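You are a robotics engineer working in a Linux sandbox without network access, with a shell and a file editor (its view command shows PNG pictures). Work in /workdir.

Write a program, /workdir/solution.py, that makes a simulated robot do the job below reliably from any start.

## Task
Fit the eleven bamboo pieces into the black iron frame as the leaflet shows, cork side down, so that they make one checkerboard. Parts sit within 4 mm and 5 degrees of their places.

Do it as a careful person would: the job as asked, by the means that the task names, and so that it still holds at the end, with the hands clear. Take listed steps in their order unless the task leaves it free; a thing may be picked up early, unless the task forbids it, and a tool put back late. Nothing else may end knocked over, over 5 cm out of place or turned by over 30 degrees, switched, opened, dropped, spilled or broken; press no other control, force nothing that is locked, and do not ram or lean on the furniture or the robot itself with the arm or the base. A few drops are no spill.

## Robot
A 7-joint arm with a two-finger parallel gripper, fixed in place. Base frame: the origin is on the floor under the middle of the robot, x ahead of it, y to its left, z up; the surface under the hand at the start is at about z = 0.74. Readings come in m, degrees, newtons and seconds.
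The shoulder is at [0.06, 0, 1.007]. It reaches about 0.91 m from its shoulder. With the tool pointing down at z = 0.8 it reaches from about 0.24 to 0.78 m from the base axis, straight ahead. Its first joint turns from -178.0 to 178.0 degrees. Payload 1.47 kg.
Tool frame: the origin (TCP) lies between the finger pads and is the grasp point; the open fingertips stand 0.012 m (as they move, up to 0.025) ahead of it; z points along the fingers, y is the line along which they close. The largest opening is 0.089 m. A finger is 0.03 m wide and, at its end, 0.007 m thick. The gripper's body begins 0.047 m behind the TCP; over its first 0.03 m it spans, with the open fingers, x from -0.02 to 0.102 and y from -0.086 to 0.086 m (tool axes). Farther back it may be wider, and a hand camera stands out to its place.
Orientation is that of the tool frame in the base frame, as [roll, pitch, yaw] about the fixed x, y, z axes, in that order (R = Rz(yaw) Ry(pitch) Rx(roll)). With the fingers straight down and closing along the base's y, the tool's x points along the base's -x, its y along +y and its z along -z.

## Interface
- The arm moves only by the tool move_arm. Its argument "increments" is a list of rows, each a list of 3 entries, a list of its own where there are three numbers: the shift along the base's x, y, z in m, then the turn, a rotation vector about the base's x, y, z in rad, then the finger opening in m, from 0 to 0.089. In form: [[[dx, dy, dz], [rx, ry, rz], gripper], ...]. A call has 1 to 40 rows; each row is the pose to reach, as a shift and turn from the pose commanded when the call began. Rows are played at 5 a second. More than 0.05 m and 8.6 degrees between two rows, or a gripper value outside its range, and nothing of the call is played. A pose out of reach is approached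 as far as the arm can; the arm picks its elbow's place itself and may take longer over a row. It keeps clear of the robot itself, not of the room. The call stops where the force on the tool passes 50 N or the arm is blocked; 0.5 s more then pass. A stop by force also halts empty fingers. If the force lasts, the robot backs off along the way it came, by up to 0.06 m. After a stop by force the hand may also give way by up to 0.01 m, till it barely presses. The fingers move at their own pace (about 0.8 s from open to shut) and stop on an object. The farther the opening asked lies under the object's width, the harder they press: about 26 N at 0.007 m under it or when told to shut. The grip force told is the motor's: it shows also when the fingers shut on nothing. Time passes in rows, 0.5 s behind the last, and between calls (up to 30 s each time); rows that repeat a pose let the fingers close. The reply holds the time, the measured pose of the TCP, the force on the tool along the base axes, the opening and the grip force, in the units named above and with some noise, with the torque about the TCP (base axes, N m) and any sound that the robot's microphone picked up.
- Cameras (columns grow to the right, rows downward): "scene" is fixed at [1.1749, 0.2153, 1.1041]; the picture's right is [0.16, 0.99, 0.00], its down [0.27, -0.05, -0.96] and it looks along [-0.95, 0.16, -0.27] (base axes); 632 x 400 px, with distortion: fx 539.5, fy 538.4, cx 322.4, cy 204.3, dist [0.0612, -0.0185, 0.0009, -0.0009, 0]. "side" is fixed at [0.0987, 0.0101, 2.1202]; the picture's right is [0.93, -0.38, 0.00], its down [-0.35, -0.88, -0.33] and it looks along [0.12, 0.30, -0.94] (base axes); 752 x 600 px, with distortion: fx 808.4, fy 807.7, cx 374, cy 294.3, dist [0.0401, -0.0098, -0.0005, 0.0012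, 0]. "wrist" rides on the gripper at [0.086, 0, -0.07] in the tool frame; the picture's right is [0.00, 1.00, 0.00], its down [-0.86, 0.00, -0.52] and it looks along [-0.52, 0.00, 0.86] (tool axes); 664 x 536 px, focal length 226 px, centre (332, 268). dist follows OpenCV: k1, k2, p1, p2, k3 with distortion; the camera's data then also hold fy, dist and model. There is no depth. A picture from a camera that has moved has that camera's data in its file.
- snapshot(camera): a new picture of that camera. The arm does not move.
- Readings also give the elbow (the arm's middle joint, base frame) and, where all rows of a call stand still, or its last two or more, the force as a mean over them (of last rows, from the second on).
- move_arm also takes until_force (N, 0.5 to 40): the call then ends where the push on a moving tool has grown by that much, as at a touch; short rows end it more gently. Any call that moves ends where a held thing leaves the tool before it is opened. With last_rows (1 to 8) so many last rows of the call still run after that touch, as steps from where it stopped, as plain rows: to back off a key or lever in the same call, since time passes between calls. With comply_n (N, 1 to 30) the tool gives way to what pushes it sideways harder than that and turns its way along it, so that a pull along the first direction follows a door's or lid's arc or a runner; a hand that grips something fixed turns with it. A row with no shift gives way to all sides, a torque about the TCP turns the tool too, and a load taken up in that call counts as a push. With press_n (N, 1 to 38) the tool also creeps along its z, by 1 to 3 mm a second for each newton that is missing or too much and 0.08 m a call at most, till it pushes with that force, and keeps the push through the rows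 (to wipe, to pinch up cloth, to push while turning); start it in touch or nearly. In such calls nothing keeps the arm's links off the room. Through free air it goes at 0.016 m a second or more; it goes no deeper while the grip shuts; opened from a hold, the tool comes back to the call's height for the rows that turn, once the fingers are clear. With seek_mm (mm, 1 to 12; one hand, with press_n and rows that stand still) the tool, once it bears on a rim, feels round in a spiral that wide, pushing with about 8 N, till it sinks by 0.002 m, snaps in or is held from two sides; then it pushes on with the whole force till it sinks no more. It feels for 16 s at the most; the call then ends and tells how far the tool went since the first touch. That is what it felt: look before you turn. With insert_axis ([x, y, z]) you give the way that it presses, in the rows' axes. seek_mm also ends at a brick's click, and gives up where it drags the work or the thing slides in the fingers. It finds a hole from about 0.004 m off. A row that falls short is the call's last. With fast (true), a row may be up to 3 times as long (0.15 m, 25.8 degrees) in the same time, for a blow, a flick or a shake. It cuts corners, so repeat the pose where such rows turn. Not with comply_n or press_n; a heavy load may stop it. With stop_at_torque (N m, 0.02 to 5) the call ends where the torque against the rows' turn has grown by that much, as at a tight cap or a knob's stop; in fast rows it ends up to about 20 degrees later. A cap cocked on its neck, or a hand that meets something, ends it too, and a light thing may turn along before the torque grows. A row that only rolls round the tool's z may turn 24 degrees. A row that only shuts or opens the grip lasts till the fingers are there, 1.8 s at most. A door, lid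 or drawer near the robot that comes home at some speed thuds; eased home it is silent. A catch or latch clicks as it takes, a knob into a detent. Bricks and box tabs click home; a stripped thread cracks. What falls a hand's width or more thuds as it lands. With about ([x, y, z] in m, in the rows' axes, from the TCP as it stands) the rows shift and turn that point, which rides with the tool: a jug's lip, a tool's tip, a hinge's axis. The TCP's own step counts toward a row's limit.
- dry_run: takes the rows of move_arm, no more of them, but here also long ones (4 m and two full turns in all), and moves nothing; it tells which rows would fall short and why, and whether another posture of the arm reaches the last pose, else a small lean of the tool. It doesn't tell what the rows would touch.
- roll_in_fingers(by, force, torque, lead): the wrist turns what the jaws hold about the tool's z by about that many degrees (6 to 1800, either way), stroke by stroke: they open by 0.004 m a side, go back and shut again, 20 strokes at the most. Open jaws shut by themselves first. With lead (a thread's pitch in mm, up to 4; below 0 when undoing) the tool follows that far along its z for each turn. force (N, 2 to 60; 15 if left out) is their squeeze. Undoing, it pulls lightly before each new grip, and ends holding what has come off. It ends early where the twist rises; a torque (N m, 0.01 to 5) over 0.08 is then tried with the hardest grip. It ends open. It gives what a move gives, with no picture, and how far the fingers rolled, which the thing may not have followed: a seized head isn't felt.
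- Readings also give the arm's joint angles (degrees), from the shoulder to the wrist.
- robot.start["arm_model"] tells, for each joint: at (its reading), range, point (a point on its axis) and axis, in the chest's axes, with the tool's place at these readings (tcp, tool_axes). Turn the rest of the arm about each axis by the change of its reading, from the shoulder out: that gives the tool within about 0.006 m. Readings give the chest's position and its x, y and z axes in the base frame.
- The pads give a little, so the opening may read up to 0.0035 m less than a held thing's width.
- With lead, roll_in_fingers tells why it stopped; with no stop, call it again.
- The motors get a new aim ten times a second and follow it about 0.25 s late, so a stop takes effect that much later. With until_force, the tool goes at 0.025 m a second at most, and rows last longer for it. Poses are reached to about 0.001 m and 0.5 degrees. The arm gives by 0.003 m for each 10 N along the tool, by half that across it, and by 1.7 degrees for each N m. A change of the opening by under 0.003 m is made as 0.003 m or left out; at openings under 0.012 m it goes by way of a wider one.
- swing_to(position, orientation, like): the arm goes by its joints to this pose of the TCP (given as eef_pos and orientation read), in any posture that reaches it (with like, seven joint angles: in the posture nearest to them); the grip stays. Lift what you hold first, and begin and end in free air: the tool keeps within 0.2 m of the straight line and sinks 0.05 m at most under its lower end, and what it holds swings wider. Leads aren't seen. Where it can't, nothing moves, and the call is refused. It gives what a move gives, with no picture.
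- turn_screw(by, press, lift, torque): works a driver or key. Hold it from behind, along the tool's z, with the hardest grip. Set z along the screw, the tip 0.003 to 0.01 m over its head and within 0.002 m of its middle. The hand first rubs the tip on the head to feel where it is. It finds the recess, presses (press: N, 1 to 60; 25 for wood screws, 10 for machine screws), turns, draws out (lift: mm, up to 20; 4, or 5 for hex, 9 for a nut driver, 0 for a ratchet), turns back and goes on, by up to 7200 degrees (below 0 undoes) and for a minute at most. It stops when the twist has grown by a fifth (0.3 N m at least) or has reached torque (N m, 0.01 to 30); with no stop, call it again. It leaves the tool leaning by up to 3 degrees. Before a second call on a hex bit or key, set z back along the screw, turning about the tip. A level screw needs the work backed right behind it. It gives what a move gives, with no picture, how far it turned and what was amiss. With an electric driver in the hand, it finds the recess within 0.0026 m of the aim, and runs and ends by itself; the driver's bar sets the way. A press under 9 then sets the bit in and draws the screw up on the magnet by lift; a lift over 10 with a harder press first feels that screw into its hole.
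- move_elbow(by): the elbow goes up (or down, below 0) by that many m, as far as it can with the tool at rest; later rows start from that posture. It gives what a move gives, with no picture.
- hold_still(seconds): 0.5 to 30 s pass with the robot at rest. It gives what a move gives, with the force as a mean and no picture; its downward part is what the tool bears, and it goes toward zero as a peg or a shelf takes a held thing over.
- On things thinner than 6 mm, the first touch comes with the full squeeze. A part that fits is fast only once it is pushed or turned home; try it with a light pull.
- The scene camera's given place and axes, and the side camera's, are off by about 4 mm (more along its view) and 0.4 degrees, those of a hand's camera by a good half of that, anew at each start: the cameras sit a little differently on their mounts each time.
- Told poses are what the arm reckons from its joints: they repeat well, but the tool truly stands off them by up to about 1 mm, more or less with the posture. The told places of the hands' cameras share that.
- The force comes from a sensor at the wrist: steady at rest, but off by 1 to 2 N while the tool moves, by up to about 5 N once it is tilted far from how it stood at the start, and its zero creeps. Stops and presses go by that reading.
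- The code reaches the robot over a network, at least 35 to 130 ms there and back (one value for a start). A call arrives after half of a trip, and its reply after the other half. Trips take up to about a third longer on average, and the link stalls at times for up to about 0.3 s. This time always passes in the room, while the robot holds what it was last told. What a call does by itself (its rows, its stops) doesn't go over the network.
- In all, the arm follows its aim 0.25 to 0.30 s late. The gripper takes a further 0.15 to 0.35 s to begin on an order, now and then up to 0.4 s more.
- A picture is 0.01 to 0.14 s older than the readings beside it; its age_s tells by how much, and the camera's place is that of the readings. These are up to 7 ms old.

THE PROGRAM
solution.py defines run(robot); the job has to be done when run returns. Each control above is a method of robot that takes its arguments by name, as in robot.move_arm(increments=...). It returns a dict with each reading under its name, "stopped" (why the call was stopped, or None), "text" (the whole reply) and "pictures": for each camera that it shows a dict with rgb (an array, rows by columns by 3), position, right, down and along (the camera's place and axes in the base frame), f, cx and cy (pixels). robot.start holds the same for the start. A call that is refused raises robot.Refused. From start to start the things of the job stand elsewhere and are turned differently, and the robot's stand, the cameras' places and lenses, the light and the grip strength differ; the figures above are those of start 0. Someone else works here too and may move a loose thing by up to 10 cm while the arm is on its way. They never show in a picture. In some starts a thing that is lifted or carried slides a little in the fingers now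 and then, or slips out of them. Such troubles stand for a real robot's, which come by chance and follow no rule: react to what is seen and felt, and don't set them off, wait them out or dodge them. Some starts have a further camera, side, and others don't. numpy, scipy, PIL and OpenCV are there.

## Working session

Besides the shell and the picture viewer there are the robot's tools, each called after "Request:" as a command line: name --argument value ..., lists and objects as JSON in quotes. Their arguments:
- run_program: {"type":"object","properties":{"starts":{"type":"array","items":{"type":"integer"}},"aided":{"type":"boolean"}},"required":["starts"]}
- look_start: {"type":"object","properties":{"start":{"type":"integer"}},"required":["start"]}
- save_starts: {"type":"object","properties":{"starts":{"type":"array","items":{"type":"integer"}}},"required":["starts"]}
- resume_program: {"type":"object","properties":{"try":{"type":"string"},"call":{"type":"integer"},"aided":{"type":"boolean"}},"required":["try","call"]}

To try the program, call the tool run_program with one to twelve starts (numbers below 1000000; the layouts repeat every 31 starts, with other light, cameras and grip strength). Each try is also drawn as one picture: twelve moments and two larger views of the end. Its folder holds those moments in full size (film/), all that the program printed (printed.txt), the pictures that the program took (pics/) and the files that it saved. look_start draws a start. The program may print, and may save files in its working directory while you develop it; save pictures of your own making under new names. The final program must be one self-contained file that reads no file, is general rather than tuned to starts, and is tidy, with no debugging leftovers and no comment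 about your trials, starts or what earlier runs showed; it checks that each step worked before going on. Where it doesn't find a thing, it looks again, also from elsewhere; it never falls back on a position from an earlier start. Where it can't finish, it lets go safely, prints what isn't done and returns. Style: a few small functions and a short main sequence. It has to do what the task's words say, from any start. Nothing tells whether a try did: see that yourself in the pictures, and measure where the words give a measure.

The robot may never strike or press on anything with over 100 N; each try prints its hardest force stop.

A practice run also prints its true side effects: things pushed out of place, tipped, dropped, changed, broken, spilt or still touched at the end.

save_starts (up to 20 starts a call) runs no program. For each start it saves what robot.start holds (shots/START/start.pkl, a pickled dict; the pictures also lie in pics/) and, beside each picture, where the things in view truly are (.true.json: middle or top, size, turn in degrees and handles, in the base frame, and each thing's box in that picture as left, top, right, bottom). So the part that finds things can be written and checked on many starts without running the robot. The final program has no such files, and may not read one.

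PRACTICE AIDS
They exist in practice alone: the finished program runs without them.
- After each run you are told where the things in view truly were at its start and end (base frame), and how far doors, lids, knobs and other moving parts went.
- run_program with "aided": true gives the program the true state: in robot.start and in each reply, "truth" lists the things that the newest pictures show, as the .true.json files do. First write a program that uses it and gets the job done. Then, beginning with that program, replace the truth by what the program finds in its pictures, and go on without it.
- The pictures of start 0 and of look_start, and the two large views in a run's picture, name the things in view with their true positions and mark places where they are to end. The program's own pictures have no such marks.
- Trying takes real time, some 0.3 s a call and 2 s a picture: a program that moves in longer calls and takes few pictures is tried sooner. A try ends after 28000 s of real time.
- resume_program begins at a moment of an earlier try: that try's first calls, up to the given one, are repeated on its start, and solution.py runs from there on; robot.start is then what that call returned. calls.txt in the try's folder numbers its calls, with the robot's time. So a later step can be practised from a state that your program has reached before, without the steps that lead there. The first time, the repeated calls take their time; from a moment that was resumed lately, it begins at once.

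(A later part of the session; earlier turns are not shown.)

View /workdir/dev/l.png

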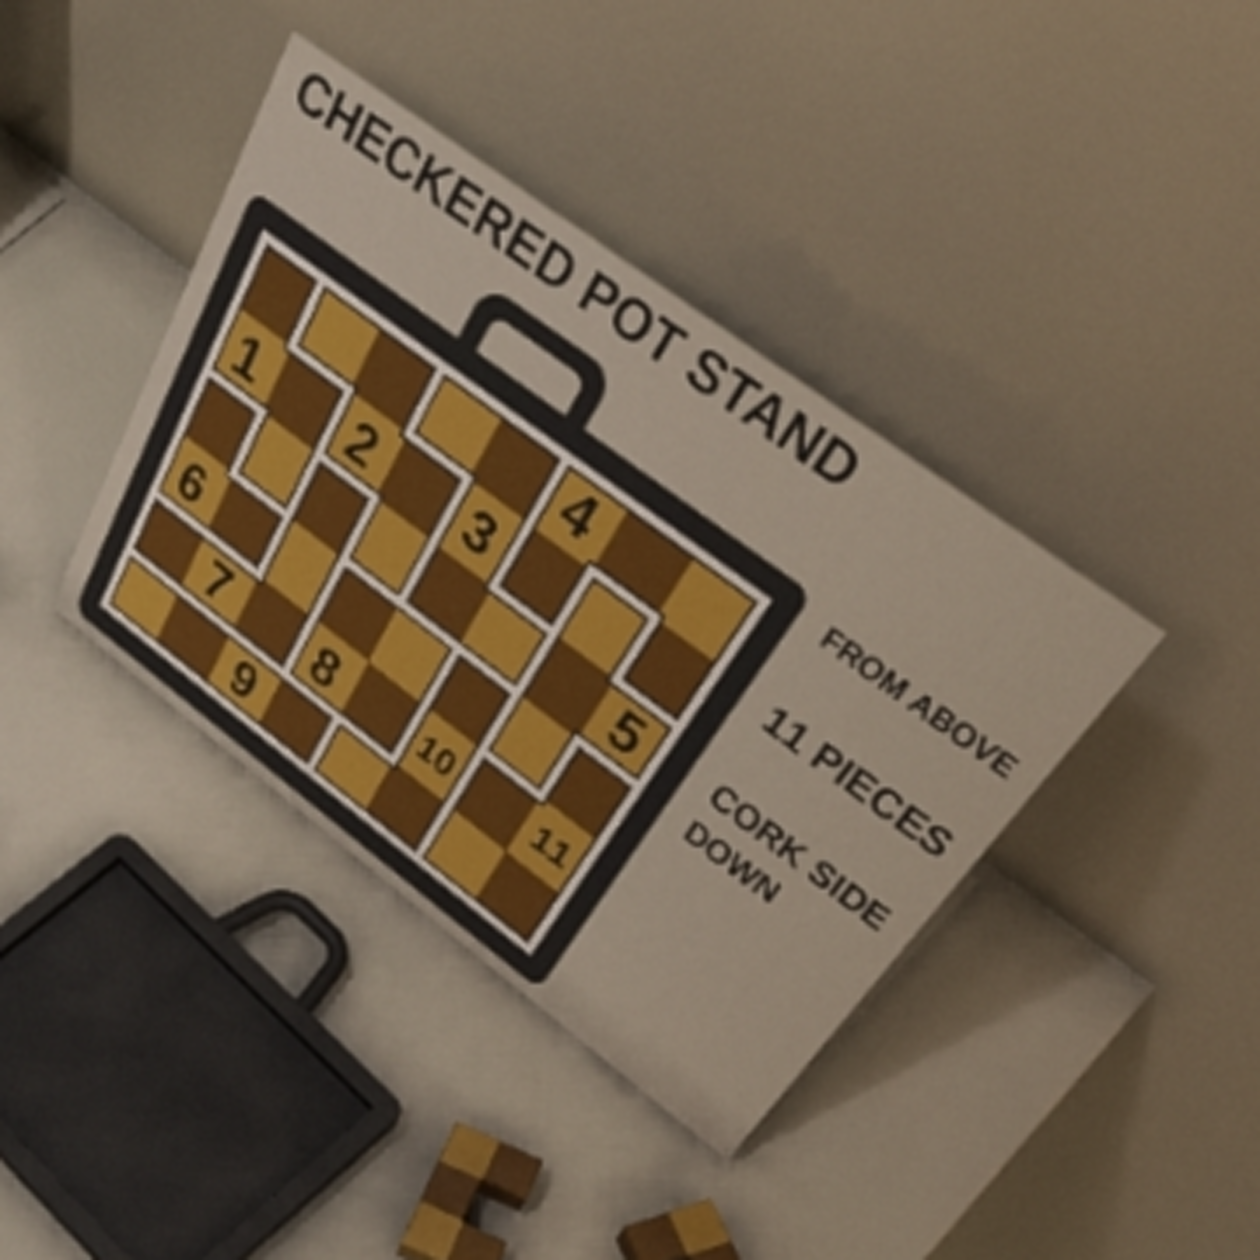

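View /workdir/dev/m1.png

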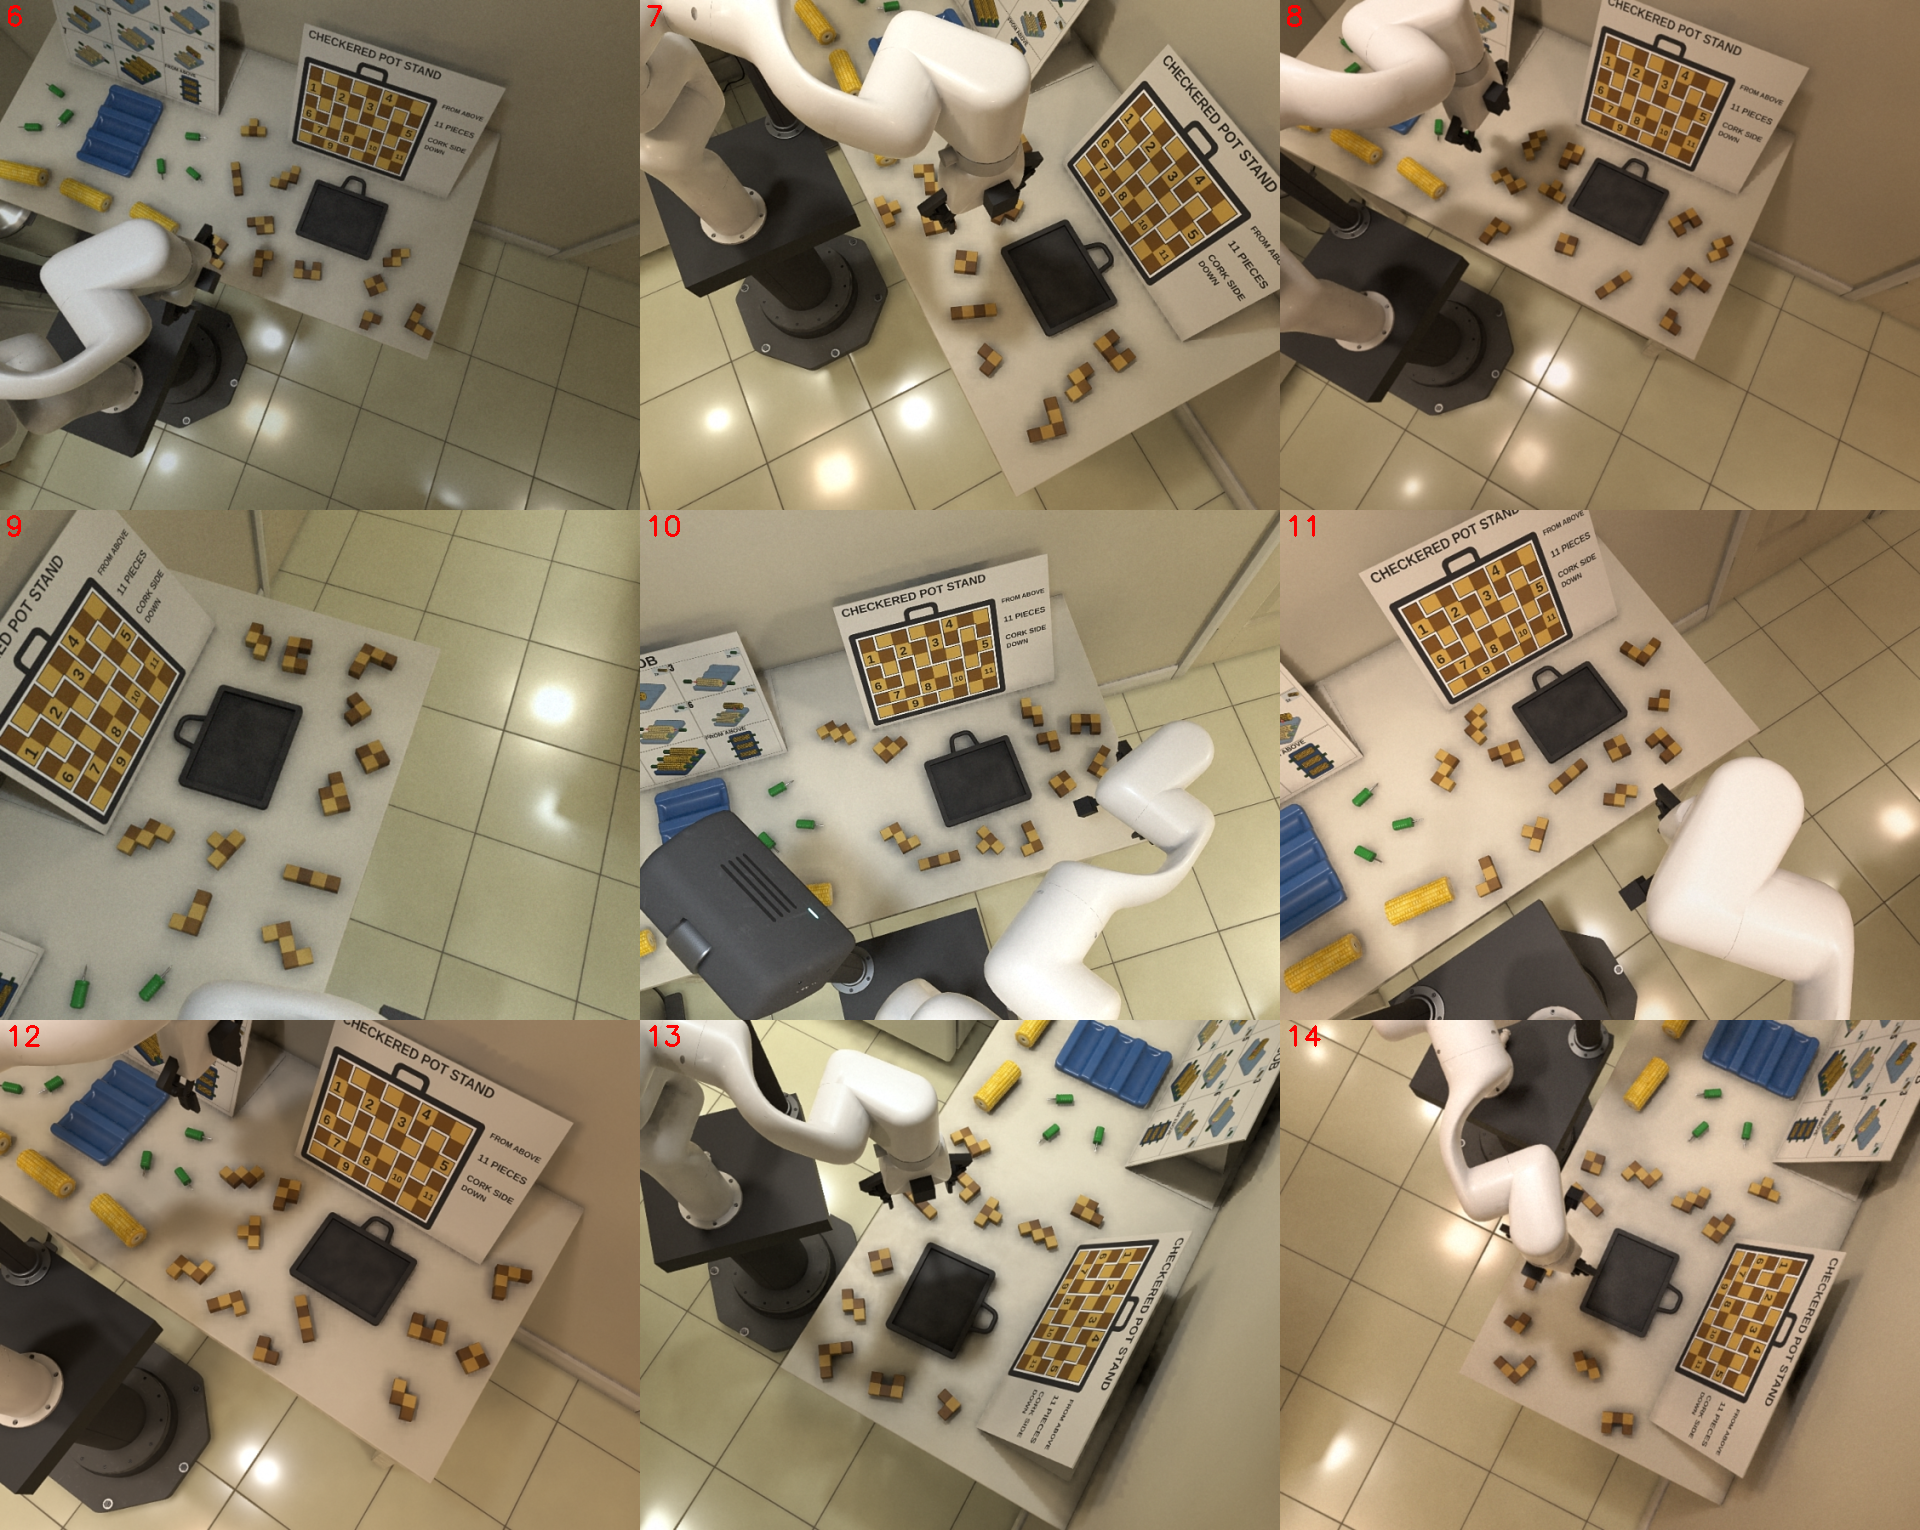

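View /workdir/dev/m2.png

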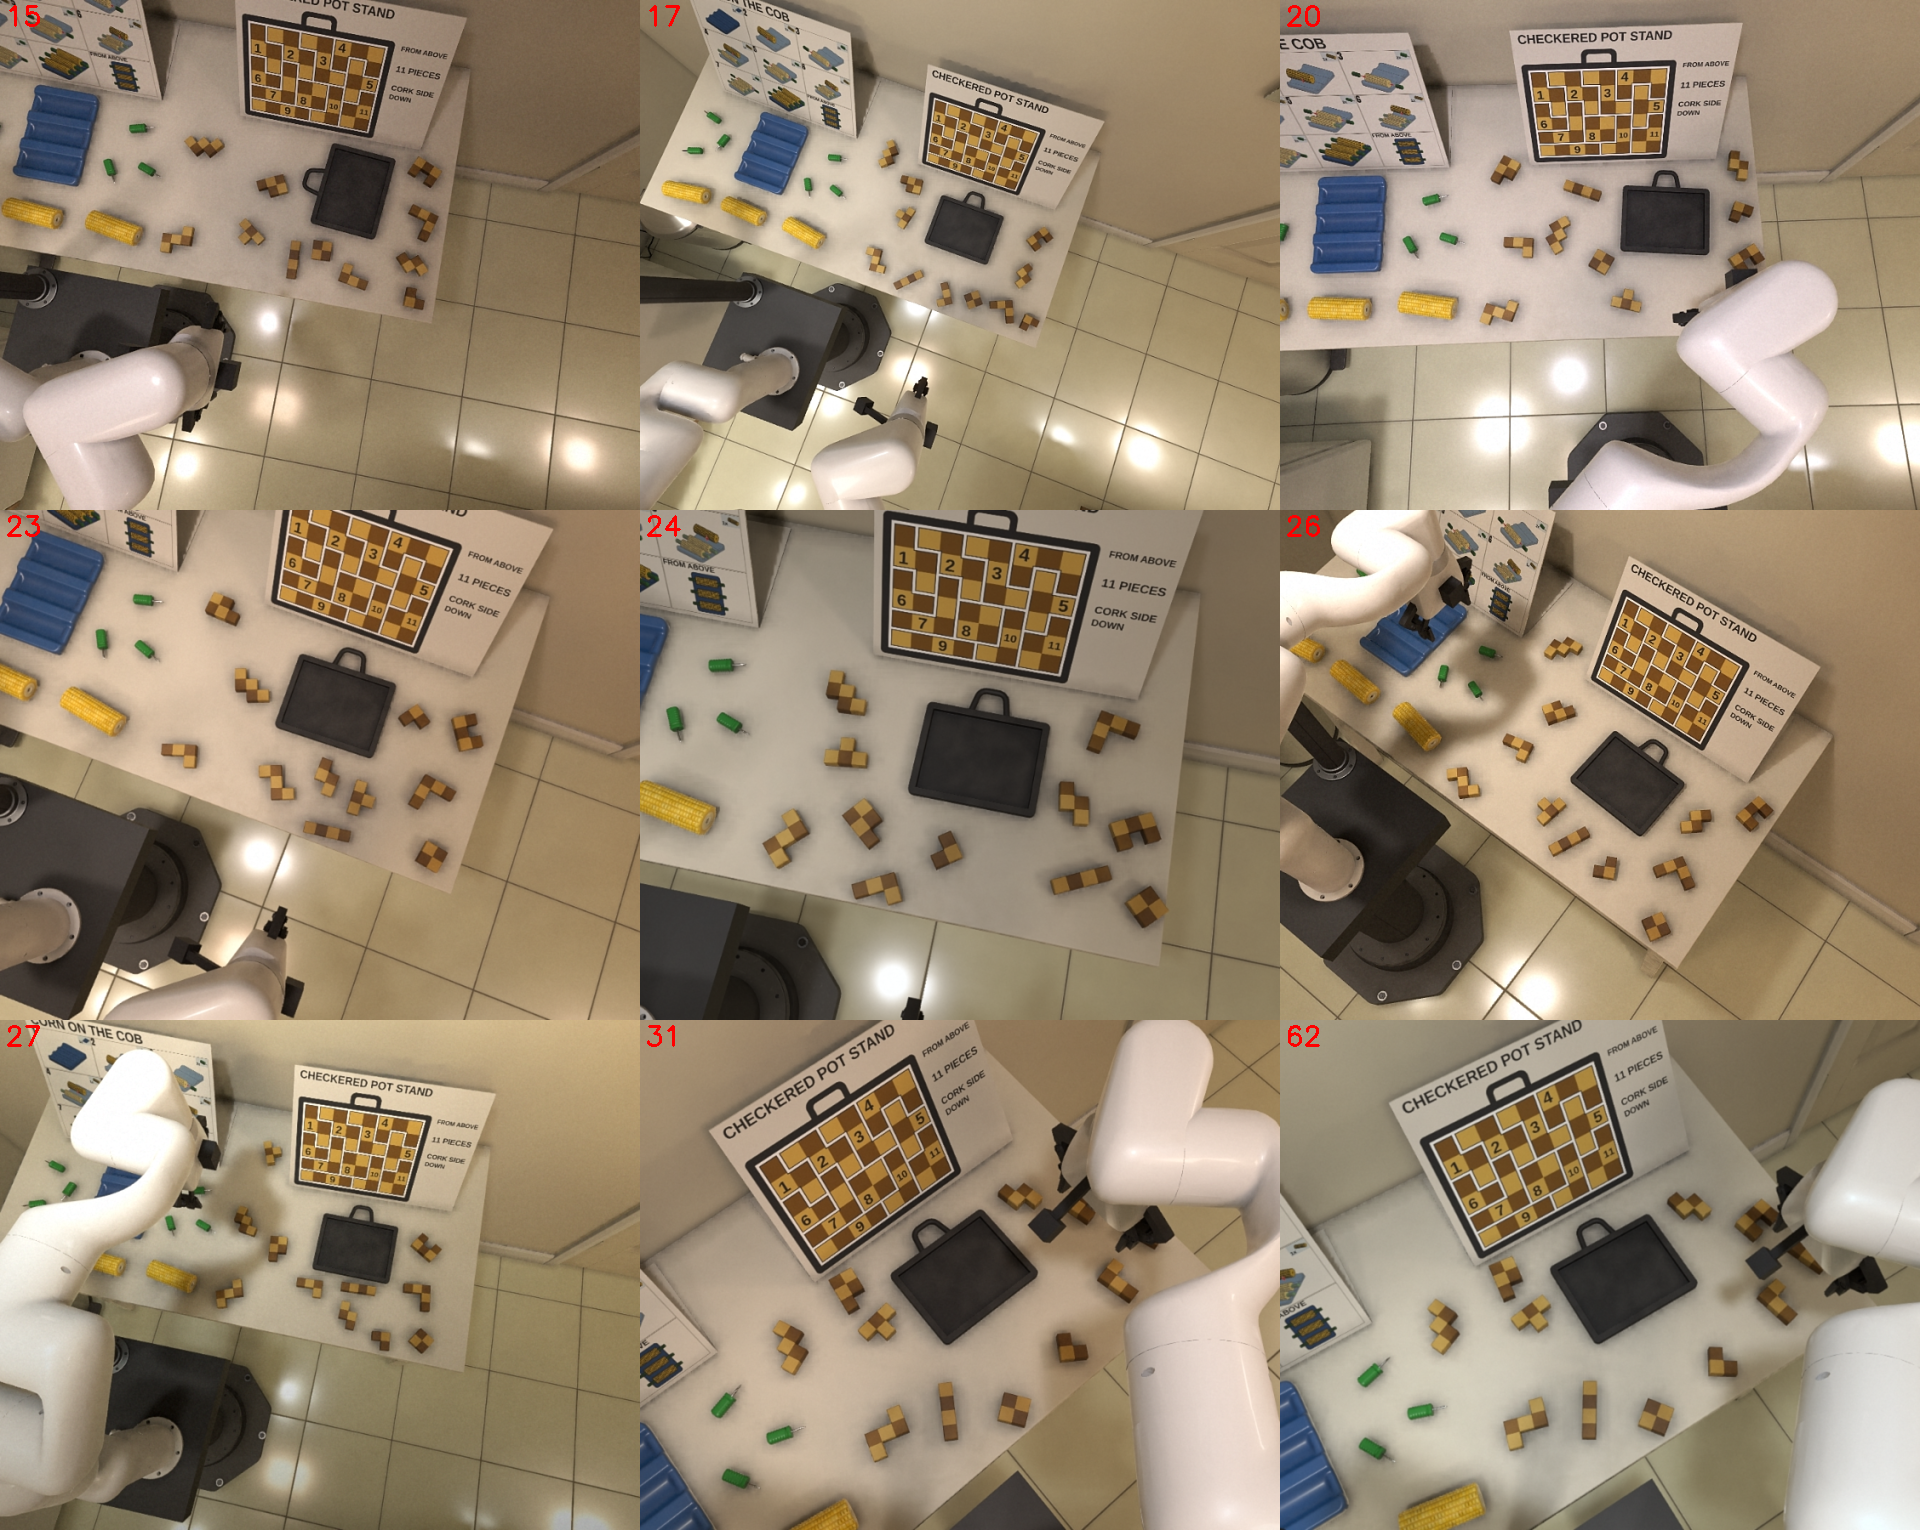

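```bash
cd /workdir; cat > dev/truth.py <<'E'
import pickle,json,glob,os,numpy as np
def start(i): return pickle.load(open(f'/workdir/shots/{i}/start.pkl','rb'))
def things(i):
    th={}
    for f in glob.glob(f'/workdir/shots/{i}/pics/*.true.json'):
        for t in json.load(open(f))['things']: th[t['name']]=t
    return th
E
cd dev; python3 -c "
from truth import *
for i in list(range(34))+[62]:
    s=start(i); th=things(i)
    d=sorted([(round(float(np.hypot(t['centre'][0]-.06,t['centre'][1])),3),n.split()[0]) for n,t in th.items() if 'piece' in n])
    fr=th['iron frame']['centre']
    w=s['pictures']['wrist']; sc=s['pictures']['scene']
    print(i,len(d),'frame %.3f'%np.hypot(fr[0]-.06,fr[1]),d[0][0],[x[0] for x in d[-4:]],w['f'],w['rgb'].shape[:2],'dist' in w, sc['position'].round(2), sc['f'],sc['rgb'].shape[:2], s['joint angles'][0],s['joint angles'][6], th.get('leaflet',{}).get('centre'))
"
```

```text
0 11 frame 0.570 0.323 [0.596, 0.646, 0.665, 0.675] 226.5 (536, 664) False [1.17 0.22 1.1 ] 539.5 (400, 632) 46.3 -132.6 None
1 11 frame 0.502 0.288 [0.543, 0.555, 0.624, 0.645] 226.5 (536, 664) False [ 0.06 -0.7   1.15] 539.5 (400, 632) 56.1 -124.1 None
2 11 frame 0.601 0.37 [0.634, 0.681, 0.729, 0.763] 226.5 (536, 664) False [1.15 0.22 1.19] 517.0 (400, 632) 81.6 -96.0 None
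3 11 frame 0.648 0.339 [0.689, 0.729, 0.737, 0.811] 226.5 (536, 664) False [1.15 0.22 1.21] 525.8 (400, 632) 60.7 -115.9 None
4 11 frame 0.640 0.395 [0.658, 0.675, 0.716, 0.784] 226.5 (536, 664) False [1.18 0.1  1.09] 539.5 (400, 632) 92.4 -87.2 None
5 11 frame 0.572 0.348 [0.558, 0.604, 0.636, 0.707] 226.5 (536, 664) False [1.03 0.12 1.05] 539.5 (400, 632) 62.5 -118.3 None
6 11 frame 0.665 0.374 [0.636, 0.693, 0.709, 0.717] 226.5 (536, 664) False [ 1.03 -0.24  1.1 ] 539.5 (400, 632) 59.1 -121.1 None
7 11 frame 0.662 0.307 [0.582, 0.706, 0.732, 0.771] 226.5 (536, 664) False [1.18 0.02 1.16] 539.5 (400, 632) 46.9 -132.9 [0.46, 0.737, 0.873]
8 11 frame 0.623 0.326 [0.649, 0.694, 0.722, 0.777] 226.5 (536, 664) False [1.22 0.21 1.14] 539.5 (400, 632) 73.0 -106.3 None
9 11 frame 0.699 0.39 [0.662, 0.736, 0.795, 0.849] 226.5 (536, 664) False [1.06 0.01 1.19] 501.9 (400, 632) 99.6 -79.9 None
10 11 frame 0.519 0.33 [0.618, 0.652, 0.671, 0.682] 226.5 (536, 664) False [1.43 0.01 1.15] 539.5 (400, 632) 36.4 -143.9 None
11 11 frame 0.625 0.307 [0.568, 0.601, 0.661, 0.773] 226.5 (536, 664) False [1.08 0.08 1.25] 539.5 (400, 632) 63.7 -140.6 None
12 11 frame 0.622 0.341 [0.64, 0.697, 0.765, 0.868] 226.5 (536, 664) False [1.2  0.15 1.2 ] 539.5 (400, 632) 80.7 -99.0 None
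13 11 frame 0.532 0.37 [0.565, 0.627, 0.662, 0.762] 226.5 (536, 664) False [-0.78  0.64  1.28] 539.5 (400, 632) 60.0 -119.3 [0.561, 0.604, 0.873]
14 11 frame 0.575 0.313 [0.63, 0.652, 0.668, 0.8] 226.5 (536, 664) False [ 1.36 -0.31  1.16] 539.5 (400, 632) 44.9 -133.1 [0.36, 0.737, 0.873]
15 11 frame 0.685 0.349 [0.716, 0.734, 0.786, 0.856] 226.5 (536, 664) False [ 1.47 -0.24  1.27] 539.5 (400, 632) 69.5 -137.5 None
16 11 frame 0.549 0.378 [0.592, 0.605, 0.654, 0.663] 226.5 (536, 664) False [ 0.92 -0.21  1.06] 539.5 (400, 632) 50.6 -128.0 None
17 11 frame 0.665 0.402 [0.68, 0.704, 0.729, 0.814] 226.5 (536, 664) False [1.24 0.24 1.19] 539.5 (400, 632) 93.4 -135.6 None
18 11 frame 0.614 0.348 [0.617, 0.681, 0.681, 0.755] 226.5 (536, 664) False [ 1.22 -0.38  1.39] 539.5 (400, 632) 73.7 -105.1 None
19 11 frame 0.599 0.325 [0.544, 0.581, 0.636, 0.776] 226.5 (536, 664) False [ 1.26 -0.22  1.16] 539.5 (400, 632) 101.4 -77.7 None
20 11 frame 0.664 0.46 [0.682, 0.725, 0.789, 0.821] 226.5 (536, 664) False [0.19 0.82 1.16] 539.5 (400, 632) -96.5 135.6 None
21 11 frame 0.650 0.399 [0.663, 0.686, 0.742, 0.81] 226.5 (536, 664) False [1.4  0.1  1.14] 539.5 (400, 632) 59.5 -117.5 None
22 11 frame 0.585 0.322 [0.54, 0.582, 0.706, 0.718] 226.5 (536, 664) False [ 0.93 -0.17  1.14] 539.5 (400, 632) 40.9 -137.2 [0.359, 0.73, 0.873]
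23 11 frame 0.663 0.373 [0.688, 0.717, 0.75, 0.825] 226.5 (536, 664) False [1.2  0.29 1.24] 532.3 (400, 632) 95.4 -133.7 None
24 11 frame 0.652 0.35 [0.71, 0.744, 0.77, 0.819] 226.5 (536, 664) False [ 1.46 -0.18  1.27] 539.5 (400, 632) 92.0 -138.4 None
25 11 frame 0.665 0.378 [0.657, 0.68, 0.729, 0.78] 226.5 (536, 664) False [ 1.42 -0.19  1.25] 539.5 (400, 632) 83.9 -95.6 None
26 11 frame 0.630 0.304 [0.671, 0.671, 0.726, 0.846] 226.5 (536, 664) False [1.16 0.12 1.23] 518.8 (400, 632) 93.3 -86.4 None
27 11 frame 0.665 0.373 [0.643, 0.683, 0.764, 0.777] 226.5 (536, 664) False [ 1.34 -0.17  1.42] 539.5 (400, 632) 85.1 -94.7 None
28 11 frame 0.611 0.371 [0.645, 0.677, 0.759, 0.773] 226.5 (536, 664) False [ 1.44 -0.03  1.42] 539.5 (400, 632) 68.6 -111.0 None
29 11 frame 0.601 0.355 [0.635, 0.68, 0.735, 0.782] 226.5 (536, 664) False [ 0.96 -0.2   1.16] 539.5 (400, 632) 77.6 -101.8 [0.36, 0.737, 0.873]
30 11 frame 0.629 0.348 [0.669, 0.683, 0.723, 0.758] 226.5 (536, 664) False [ 1.   -0.24  1.05] 539.5 (400, 632) 74.3 -138.1 None
31 11 frame 0.570 0.323 [0.596, 0.646, 0.665, 0.675] 226.5 (536, 664) False [-0.58  0.23  1.16] 539.5 (400, 632) 48.4 -131.2 [0.31, 0.737, 0.873]
32 11 frame 0.502 0.288 [0.543, 0.554, 0.624, 0.645] 226.5 (536, 664) False [-0.08  0.67  1.21] 539.5 (400, 632) 46.4 -142.4 None
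33 11 frame 0.601 0.37 [0.634, 0.681, 0.729, 0.762] 226.5 (536, 664) False [ 1.2  -0.4   1.36] 539.5 (400, 632) 54.2 -143.7 None
62 11 frame 0.570 0.323 [0.596, 0.646, 0.665, 0.675] 226.5 (536, 664) False [ 1.41 -0.18  1.19] 539.5 (400, 632) 38.5 -139.4 None
```

```bash
cd /workdir; cat > solution.py <<'E'
import numpy as np, pickle, time
from scipy.spatial.transform import Rotation as Rot

def pose(r):
    return np.array(r['eef_pos']), Rot.from_euler('xyz', r['orientation'], degrees=True)
def down(yaw, tilt=0):
    return Rot.from_euler('z', yaw, degrees=True)*Rot.from_euler('y', 180+tilt, degrees=True)
class A:
    def __init__(s, robot):
        s.robot=robot; s.r=robot.start; s.g=0.089; s.log=[]
    def go(s,p,R=None,g=None,step=0.04,hold=0,**kw):
        p0,R0=pose(s.r)
        if g is not None: s.g=g
        d=np.array(p)-p0; rv=np.zeros(3) if R is None else (R*R0.inv()).as_rotvec()
        n=int(max(1,np.ceil(np.linalg.norm(d)/step),np.ceil(np.degrees(np.linalg.norm(rv))/8)))
        rows=[[list(d*k/n),list(rv*k/n),s.g] for k in range(1,n+1)]
        rows+=[rows[-1]]*hold
        s.r=s.robot.move_arm(increments=rows,**kw)
        print('go',np.round(p,4),'->',s.r['eef_pos'],s.r['orientation'],s.r['wrist_force'],s.r['grip_width'],s.r['grip_force'],s.r['stopped'],s.r['t'],list(s.r.get('pictures',{})))
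        return s.r
    def snap(s,tag,cam='wrist'):
        r=s.robot.snapshot(camera=cam)
        s.log.append((tag,r)); return r
def run(robot):
    a=A(robot)
    print(robot.start['truth'])
    a.go([0.294,0.45,0.95],down(90)); print(a.r['text']); print(a.r.keys())
    r=a.snap('hi'); print(r['text']); print(r.keys())
    for yaw in (90,45,0):
        a.go([0.294,0.50,0.82],down(yaw),g=0.03); a.snap('f%d'%yaw)
    a.go([0.294,0.50,0.82],down(90))
    for g in (0.0,0.02,0.041,0.062,0.089):
        a.go([0.294,0.50,0.785],down(90),g=g,hold=4)
        a.go([0.294,0.50,0.74],until_force=3,step=0.002)
        a.go(pose(a.r)[0],hold=3)
        a.snap('touch%.3f'%g)
    a.go([0.294,0.50,0.80],g=0.0)
    a.go([0.294,0.38,0.80]); a.go([0.294,0.38,0.775])
    a.go([0.294,0.38,0.74],until_force=3,step=0.002); a.go(pose(a.r)[0],hold=3)
    a.go([0.294,0.38,0.80])
    a.go([0.294,0.428,0.80]); a.go([0.294,0.428,0.79])
    a.go([0.294,0.428,0.76],until_force=3,step=0.002); a.go(pose(a.r)[0],hold=3)
    a.go([0.294,0.428,0.82],g=0.05)
    a.go([0.137,0.344,0.82],down(58)); a.snap('long')
    a.go([0.137,0.344,0.776],g=0.035); a.snap('long2')
    a.go([0.137,0.344,0.776],g=0.0,hold=5); a.snap('long3')
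    a.go([0.137,0.344,0.80]); a.snap('long4')
    a.go([0.294,0.5,0.80],down(90)); a.snap('long5'); a.snap('s','scene')
    a.go([0.294,0.5,0.74],until_force=3,step=0.002); a.go(pose(a.r)[0],hold=3)
    a.go(pose(a.r)[0],g=0.03,hold=3)
    a.go([0.294,0.5,0.82]); a.snap('long6')
    pickle.dump(a.log,open('log.pkl','wb'))
E
```

```text
(no output)
```

Request:
run_program --starts '[0]' --aided true

```text
start 0: the program ran to its end; ended at 73 s after 56 calls; force stops 0; side effects: none; picture: runs/004_start0/film.png
truly, at the start (base frame, m): iron frame middle [0.294, 0.52, 0.749], turned -1.0 degrees; long bamboo piece middle [0.137, 0.344, 0.75], turned -122.0 degrees; square bamboo piece middle [0.214, 0.284, 0.75], turned 126.0 degrees; corner bamboo piece middle [0.346, 0.301, 0.75], turned -33.0 degrees; hooked bamboo piece middle [0.481, 0.332, 0.75], turned -168.0 degrees; stepped bamboo piece middle [0.455, 0.547, 0.75], turned 9.0 degrees; tee bamboo piece middle [0.139, 0.512, 0.75], turned -83.0 degrees; notched bamboo piece middle [0.535, 0.466, 0.75], turned 12.0 degrees; thick bamboo piece middle [0.135, 0.591, 0.75], turned 173.0 degrees; zigzag bamboo piece middle [0.006, 0.577, 0.75], turned -66.0 degrees; angle bamboo piece middle [0.584, 0.377, 0.75], turned -162.0 degrees; crooked bamboo piece middle [0.047, 0.376, 0.75], turned 73.0 degrees
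truly, at the end (base frame, m): iron frame middle [0.294, 0.52, 0.749], turned -1.0 degrees; long bamboo piece middle [0.295, 0.501, 0.758], turned -90.0 degrees; square bamboo piece middle [0.214, 0.284, 0.75], turned 126.0 degrees; corner bamboo piece middle [0.346, 0.301, 0.75], turned -33.0 degrees; hooked bamboo piece middle [0.481, 0.332, 0.75], turned -168.0 degrees; stepped bamboo piece middle [0.455, 0.547, 0.75], turned 9.0 degrees; tee bamboo piece middle [0.139, 0.512, 0.75], turned -83.0 degrees; notched bamboo piece middle [0.535, 0.466, 0.75], turned 12.0 degrees; thick bamboo piece middle [0.135, 0.591, 0.75], turned 173.0 degrees; zigzag bamboo piece middle [0.006, 0.577, 0.75], turned -66.0 degrees; angle bamboo piece middle [0.584, 0.377, 0.75], turned -162.0 degrees; crooked bamboo piece middle [0.047, 0.376, 0.75], turned 73.0 degrees; leaflet middle [0.31, 0.737, 0.873], turned 0.0 degrees; corn holder middle [-0.066, 0.47, 0.749], turned 160.0 degrees; corn holder middle [-0.107, 0.566, 0.749], turned -165.0 degrees; half corn cob middle [-0.11, 0.328, 0.762], turned -10.0 degrees
.1] 0.0 21.1 None 44.8 []
go [0.294 0.38  0.775] -> [0.294, 0.3802, 0.7755] [-179.9, -0.2, -89.7] [0.4, -0.2, 0.3] 0.0 21.4 None 46.4 []
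go [0.294 0.38  0.74 ] -> [0.2951, 0.3793, 0.7643] [-179.9, -0.1, -89.7] [-0.1, -0.3, 0.6] 0.0 21.3 stopped in row 8: the force on the tool changed by as much as was asked; the commanded pose now lies on the row's line, as far along as the tool got 48.5 []
go [0.2951 0.3793 0.7643] -> [0.2951, 0.3793, 0.7643] [-179.9, -0.2, -89.7] [0.2, 0.0, 0.3] 0.0 20.8 None 49.9 []
go [0.294 0.38  0.8  ] -> [0.293, 0.3798, 0.8] [-179.8, -0.1, -89.7] [0.4, 0.2, 0.2] 0.0 21.2 None 50.6 []
go [0.294 0.428 0.8  ] -> [0.2948, 0.4279, 0.7995] [-179.9, -0.3, -89.8] [0.7, 0.0, -0.1] 0.0 20.9 None 51.6 []
go [0.294 0.428 0.79 ] -> [0.2929, 0.4284, 0.7905] [180.0, -0.3, -89.8] [-0.4, -0.1, 0.3] 0.0 21.1 None 52.4 []
go [0.294 0.428 0.76 ] -> [0.2935, 0.4287, 0.7802] [180.0, -0.3, -89.8] [0.2, -0.4, 0.4] 0.0 21.7 stopped in row 8: the force on the tool changed by as much as was asked; the commanded pose now lies on the row's line, as far along as the tool got 54.5 []
go [0.2935 0.4287 0.7802] -> [0.2942, 0.4286, 0.7803] [180.0, -0.3, -89.8] [0.2, 0.0, 0.0] 0.0 21.1 None 55.9 []
go [0.294 0.428 0.82 ] -> [0.2937, 0.4277, 0.8203] [-179.9, 0.0, -89.9] [0.6, 0.1, 0.3] 0.0496 0.0 None 57.3 []
go [0.137 0.344 0.82 ] -> [0.1375, 0.3436, 0.8194] [-179.9, 0.1, -122.0] [0.3, -0.2, 0.1] 0.0496 0.0 None 58.9 []
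go [0.137 0.344 0.776] -> [0.1369, 0.344, 0.7762] [-179.9, -0.2, -122.0] [0.6, -0.3, 0.2] 0.0348 0.2 None 60.5 []
go [0.137 0.344 0.776] -> [0.1368, 0.344, 0.7763] [-179.9, -0.2, -122.0] [0.6, -0.1, 0.3] 0.0204 25.9 None 62.7 []
go [0.137 0.344 0.8  ] -> [0.1366, 0.3441, 0.8007] [-179.9, -0.2, -122.0] [0.4, 0.0, -0.2] 0.0204 25.9 None 63.8 []
go [0.294 0.5   0.8  ] -> [0.2948, 0.5005, 0.7989] [-180.0, -0.2, -90.0] [0.0, -0.1, -0.4] 0.0204 26.4 None 65.8 []
go [0.294 0.5   0.74 ] -> [0.2943, 0.5006, 0.7843] [-180.0, -0.2, -90.1] [0.2, 0.0, 0.8] 0.0204 25.4 stopped in row 10: the force on the tool changed by as much as was asked; the commanded pose now lies on the row's line, as far along as the tool got 68.4 []
go [0.2943 0.5006 0.7843] -> [0.2943, 0.5006, 0.7843] [-180.0, -0.2, -90.1] [0.0, -0.2, 0.4] 0.0204 26.2 None 69.8 []
go [0.2943 0.5006 0.7843] -> [0.2943, 0.5006, 0.7843] [-180.0, -0.2, -90.1] [0.4, -0.1, 0.4] 0.0304 0.0 None 71.6 []
go [0.294 0.5   0.82 ] -> [0.2937, 0.4999, 0.82] [-180.0, -0.1, -90.0] [0.0, -0.2, 0.2] 0.0304 0.0 None 72.6 []
```

```bash
cd /workdir; ls runs/004_start0 runs/004_start0/pics; head -60 runs/004_start0/printed.txt | cut -c1-230 | tail -59; head -5 runs/004_start0/calls.txt
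```

```text
runs/004_start0:
calls.txt
film
film.png
log.pkl
pics
printed.txt
solution.py

runs/004_start0/pics:
000_scene.json
000_scene.png
000_side.json
000_side.png
000_wrist.json
000_wrist.png
002_wrist.json
002_wrist.png
005_wrist.json
005_wrist.png
007_wrist.json
007_wrist.png
009_wrist.json
009_wrist.png
016_wrist.json
016_wrist.png
021_wrist.json
021_wrist.png
026_wrist.json
026_wrist.png
031_wrist.json
031_wrist.png
036_wrist.json
036_wrist.png
052_wrist.json
052_wrist.png
054_wrist.json
054_wrist.png
057_wrist.json
057_wrist.png
059_wrist.json
059_wrist.png
061_wrist.json
061_wrist.png
062_scene.json
062_scene.png
068_wrist.json
068_wrist.png
[{'name': 'iron frame', 'centre': [0.294, 0.52, 0.749], 'size': [0.191, 0.193, 0.017], 'yaw': -1.0, 'tilt': 0, 'foot_top_z': [0.74, 0.757]}, {'name': 'long bamboo piece', 'centre': [0.137, 0.344, 0.75], 'size': [0.083, 0.02, 0.02]
go [0.294 0.45  0.95 ] -> [0.2946, 0.4505, 0.9505] [-179.8, 0.2, -90.1] [0.1, 0.4, -0.1] 0.0888 0.0 None 4.1 []
t: 4.1
eef_pos: [0.2946, 0.4505, 0.9505]
orientation: [-179.8, 0.2, -90.1]
wrist_force: [0.1, 0.4, -0.1]
wrist_torque: [-0.05, 0.0, 0.01]
grip_width: 0.0888
grip_force: 0.0
joint angles: [-7.7, 45.1, 90.3, 106.9, -46.5, 78.2, -175.2]
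elbow: [0.2731, 0.024, 1.2141]
joints allow a turn about the tool's z of: [360.0, 0.0]
chest position: [0.0002, -0.0001, 1.0072]
chest axes: [[1.0, 0.0, 0.0], [0.0, 1.0, 0.0], [0.0, 0.0, 1.0]]
dict_keys(['stopped', 'text', 't', 'eef_pos', 'orientation', 'wrist_force', 'wrist_torque', 'grip_width', 'grip_force', 'joint angles', 'elbow', "joints allow a turn about the tool's z of", 'chest position', 'chest axes', 'truth',
taken
dict_keys(['stopped', 'text', 'taken', 'truth', 'pictures'])
go [0.294 0.5   0.82 ] -> [0.293, 0.4997, 0.8196] [179.8, 0.0, -90.0] [0.4, -0.1, 0.2] 0.03 0.1 None 6.1 []
go [0.294 0.5   0.82 ] -> [0.2943, 0.4998, 0.8201] [179.9, 0.0, -134.8] [0.0, 0.3, 0.1] 0.03 0.1 None 8.0 []
go [0.294 0.5   0.82 ] -> [0.294, 0.5, 0.8196] [-179.7, -0.3, 179.9] [-0.2, -0.2, 0.5] 0.03 0.1 None 9.8 []
go [0.294 0.5   0.82 ] -> [0.2939, 0.4999, 0.82] [179.7, 0.0, -89.8] [0.3, -0.7, 0.3] 0.03 0.0 None 12.9 []
go [0.294 0.5   0.785] -> [0.2937, 0.5001, 0.7851] [-179.7, -0.1, -90.3] [0.0, 0.1, 0.4] 0.0 20.3 None 14.5 []
go [0.294 0.5   0.74 ] -> [0.2938, 0.5008, 0.7723] [-179.8, -0.1, -90.3] [0.1, -0.5, 0.6] 0.0 19.9 stopped in row 9: the force on the tool changed by as much as was asked; the commanded pose now lies on the row's line, as far alon
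go [0.2938 0.5008 0.7723] -> [0.2939, 0.5008, 0.7723] [-179.7, -0.1, -90.3] [0.4, 0.0, 0.7] 0.0 20.5 None 18.2 []
go [0.294 0.5   0.785] -> [0.2942, 0.4997, 0.7849] [179.7, 0.0, -89.8] [-0.2, 0.1, 0.2] 0.02 0.0 None 19.9 []
go [0.294 0.5   0.74 ] -> [0.2942, 0.5001, 0.7731] [179.8, 0.0, -89.8] [0.0, 0.0, 0.5] 0.02 0.1 stopped in row 9: the force on the tool changed by as much as was asked; the commanded pose now lies on the row's line, as far along a
go [0.2942 0.5001 0.7731] -> [0.2942, 0.5001, 0.7731] [179.7, 0.0, -89.8] [0.1, 0.2, 0.2] 0.02 0.0 None 23.6 []
go [0.294 0.5   0.785] -> [0.2941, 0.4992, 0.7847] [-179.9, 0.2, -90.2] [0.0, 0.0, 0.4] 0.0408 0.1 None 25.2 []
go [0.294 0.5   0.74 ] -> [0.2937, 0.4993, 0.7719] [180.0, 0.2, -90.1] [-0.3, -0.5, 0.2] 0.0408 0.2 stopped in row 9: the force on the tool changed by as much as was asked; the commanded pose now lies on the row's line, as far alo
go [0.2937 0.4993 0.7719] -> [0.2939, 0.4994, 0.7719] [-179.9, 0.2, -90.1] [-0.2, -0.1, -0.2] 0.0408 0.0 None 29.0 []
go [0.294 0.5   0.785] -> [0.294, 0.5001, 0.7846] [-179.9, 0.2, -90.1] [0.1, -0.1, -0.1] 0.062 0.0 None 30.7 []
go [0.294 0.5   0.74 ] -> [0.2941, 0.5004, 0.7686] [180.0, 0.2, -90.1] [0.3, 0.0, 0.9] 0.062 0.1 stopped in row 11: the force on the tool changed by as much as was asked; the commanded pose now lies on the row's line, as far along
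go [0.2941 0.5004 0.7686] -> [0.2941, 0.5005, 0.7687] [180.0, 0.2, -90.1] [0.2, 0.2, 0.2] 0.062 0.1 None 34.8 []
go [0.294 0.5   0.785] -> [0.294, 0.5001, 0.7852] [180.0, -0.3, -90.1] [0.0, 0.3, -0.2] 0.0888 0.0 None 36.4 []
go [0.294 0.5   0.74 ] -> [0.2937, 0.4999, 0.7601] [180.0, -0.3, -90.1] [0.6, 0.0, 0.7] 0.0888 0.1 stopped in row 15: the force on the tool changed by as much as was asked; the commanded pose now lies on the row's line, as far alo
go [0.2937 0.4999 0.7601] -> [0.2937, 0.4999, 0.7602] [180.0, -0.3, -90.1] [0.2, 0.2, 0.6] 0.0888 0.6 None 41.4 []
go [0.294 0.5   0.8  ] -> [0.2939, 0.4997, 0.7999] [-179.9, -0.2, -89.7] [0.0, -0.4, 0.1] 0.0 21.1 None 42.8 []
go [0.294 0.38  0.8  ] -> [0.2941, 0.3807, 0.8001] [-179.9, -0.2, -89.7] [-0.1, -0.1, 0.1] 0.0 21.1 None 44.8 []
go [0.294 0.38  0.775] -> [0.294, 0.3802, 0.7755] [-179.9, -0.2, -89.7] [0.4, -0.2, 0.3] 0.0 21.4 None 46.4 []
go [0.294 0.38  0.74 ] -> [0.2951, 0.3793, 0.7643] [-179.9, -0.1, -89.7] [-0.1, -0.3, 0.6] 0.0 21.3 stopped in row 8: the force on the tool changed by as much as was asked; the commanded pose now lies on the row's line, as far alo
go [0.2951 0.3793 0.7643] -> [0.2951, 0.3793, 0.7643] [-179.9, -0.2, -89.7] [0.2, 0.0, 0.3] 0.0 20.8 None 49.9 []
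go [0.294 0.38  0.8  ] -> [0.293, 0.3798, 0.8] [-179.8, -0.1, -89.7] [0.4, 0.2, 0.2] 0.0 21.2 None 50.6 []
go [0.294 0.428 0.8  ] -> [0.2948, 0.4279, 0.7995] [-179.9, -0.3, -89.8] [0.7, 0.0, -0.1] 0.0 20.9 None 51.6 []
go [0.294 0.428 0.79 ] -> [0.2929, 0.4284, 0.7905] [180.0, -0.3, -89.8] [-0.4, -0.1, 0.3] 0.0 21.1 None 52.4 []
go [0.294 0.428 0.76 ] -> [0.2935, 0.4287, 0.7802] [180.0, -0.3, -89.8] [0.2, -0.4, 0.4] 0.0 21.7 stopped in row 8: the force on the tool changed by as much as was asked; the commanded pose now lies on the row's line, as far along
go [0.2935 0.4287 0.7802] -> [0.2942, 0.4286, 0.7803] [180.0, -0.3, -89.8] [0.2, 0.0, 0.0] 0.0 21.1 None 55.9 []
go [0.294 0.428 0.82 ] -> [0.2937, 0.4277, 0.8203] [-179.9, 0.0, -89.9] [0.6, 0.1, 0.3] 0.0496 0.0 None 57.3 []
go [0.137 0.344 0.82 ] -> [0.1375, 0.3436, 0.8194] [-179.9, 0.1, -122.0] [0.3, -0.2, 0.1] 0.0496 0.0 None 58.9 []
go [0.137 0.344 0.776] -> [0.1369, 0.344, 0.7762] [-179.9, -0.2, -122.0] [0.6, -0.3, 0.2] 0.0348 0.2 None 60.5 []
go [0.137 0.344 0.776] -> [0.1368, 0.344, 0.7763] [-179.9, -0.2, -122.0] [0.6, -0.1, 0.3] 0.0204 25.9 None 62.7 []
go [0.137 0.344 0.8  ] -> [0.1366, 0.3441, 0.8007] [-179.9, -0.2, -122.0] [0.4, 0.0, -0.2] 0.0204 25.9 None 63.8 []
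go [0.294 0.5   0.8  ] -> [0.2948, 0.5005, 0.7989] [-180.0, -0.2, -90.0] [0.0, -0.1, -0.4] 0.0204 26.4 None 65.8 []
go [0.294 0.5   0.74 ] -> [0.2943, 0.5006, 0.7843] [-180.0, -0.2, -90.1] [0.2, 0.0, 0.8] 0.0204 25.4 stopped in row 10: the force on the tool changed by as much as was asked; the commanded pose now lies on the row's line, as far a
go [0.2943 0.5006 0.7843] -> [0.2943, 0.5006, 0.7843] [-180.0, -0.2, -90.1] [0.0, -0.2, 0.4] 0.0204 26.2 None 69.8 []
go [0.2943 0.5006 0.7843] -> [0.2943, 0.5006, 0.7843] [-180.0, -0.2, -90.1] [0.4, -0.1, 0.4] 0.0304 0.0 None 71.6 []
go [0.294 0.5   0.82 ] -> [0.2937, 0.4999, 0.82] [-180.0, -0.1, -90.0] [0.0, -0.2, 0.2] 0.0304 0.0 None 72.6 []
1 4.1 s move_arm
2 4.1 s snapshot
3 6.1 s move_arm
4 6.2 s snapshot
5 8.0 s move_arm
```

View /workdir/runs/004_start0/film.png

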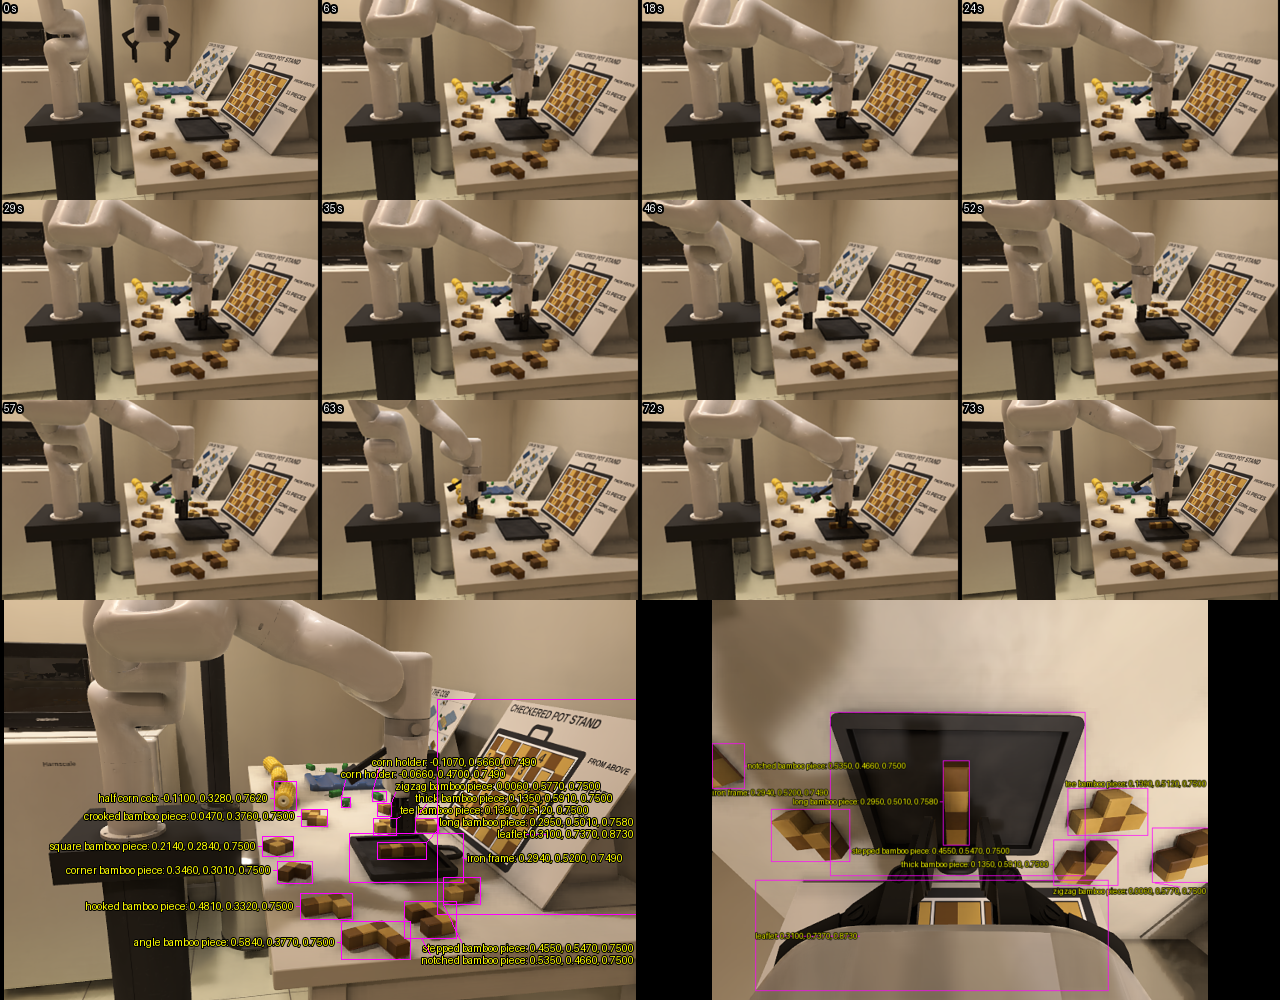

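```bash
cd /workdir; cat > dev/grid.py <<'E'
import sys,cv2,numpy as np
out=sys.argv[1]; nc=int(sys.argv[2]); sc=float(sys.argv[3])
ims=[]
for f in sys.argv[4:]:
    im=cv2.imread(f); im=cv2.resize(im,None,fx=sc,fy=sc,interpolation=cv2.INTER_AREA if sc<1 else cv2.INTER_CUBIC)
    cv2.putText(im,f.split('/')[-1],(5,20),0,0.6,(0,0,255),2); ims.append(im)
H=max(i.shape[0] for i in ims);W=max(i.shape[1] for i in ims)
ims=[cv2.copyMakeBorder(i,0,H-i.shape[0],0,W-i.shape[1],0) for i in ims]
while len(ims)%nc: ims.append(np.zeros_like(ims[0]))
cv2.imwrite(out,np.vstack([np.hstack(ims[k:k+nc]) for k in range(0,len(ims),nc)]))
E
P=runs/004_start0/pics; python3 dev/grid.py dev/g.png 3 1 $P/{002,007,016,052,057,061}_wrist.png; cat $P/002_wrist.json $P/057_wrist.json
```

```text
{"position": [0.2939, 0.3644, 1.0213], "right": [-1.0, 0.0035, -0.0047], "down": [0.0006, 0.8549, 0.5188], "along": [0.0058, 0.5188, -0.8549], "f": 226.5, "cx": 332.0, "cy": 268.0, "age_s": 0.02}{"position": [0.0917, 0.2715, 0.8474], "right": [-0.8473, 0.5312, -0.0033], "down": [0.4538, 0.7269, 0.5154], "along": [0.2762, 0.4352, -0.8569], "f": 226.5, "cx": 332.0, "cy": 268.0, "age_s": 0.05}
```

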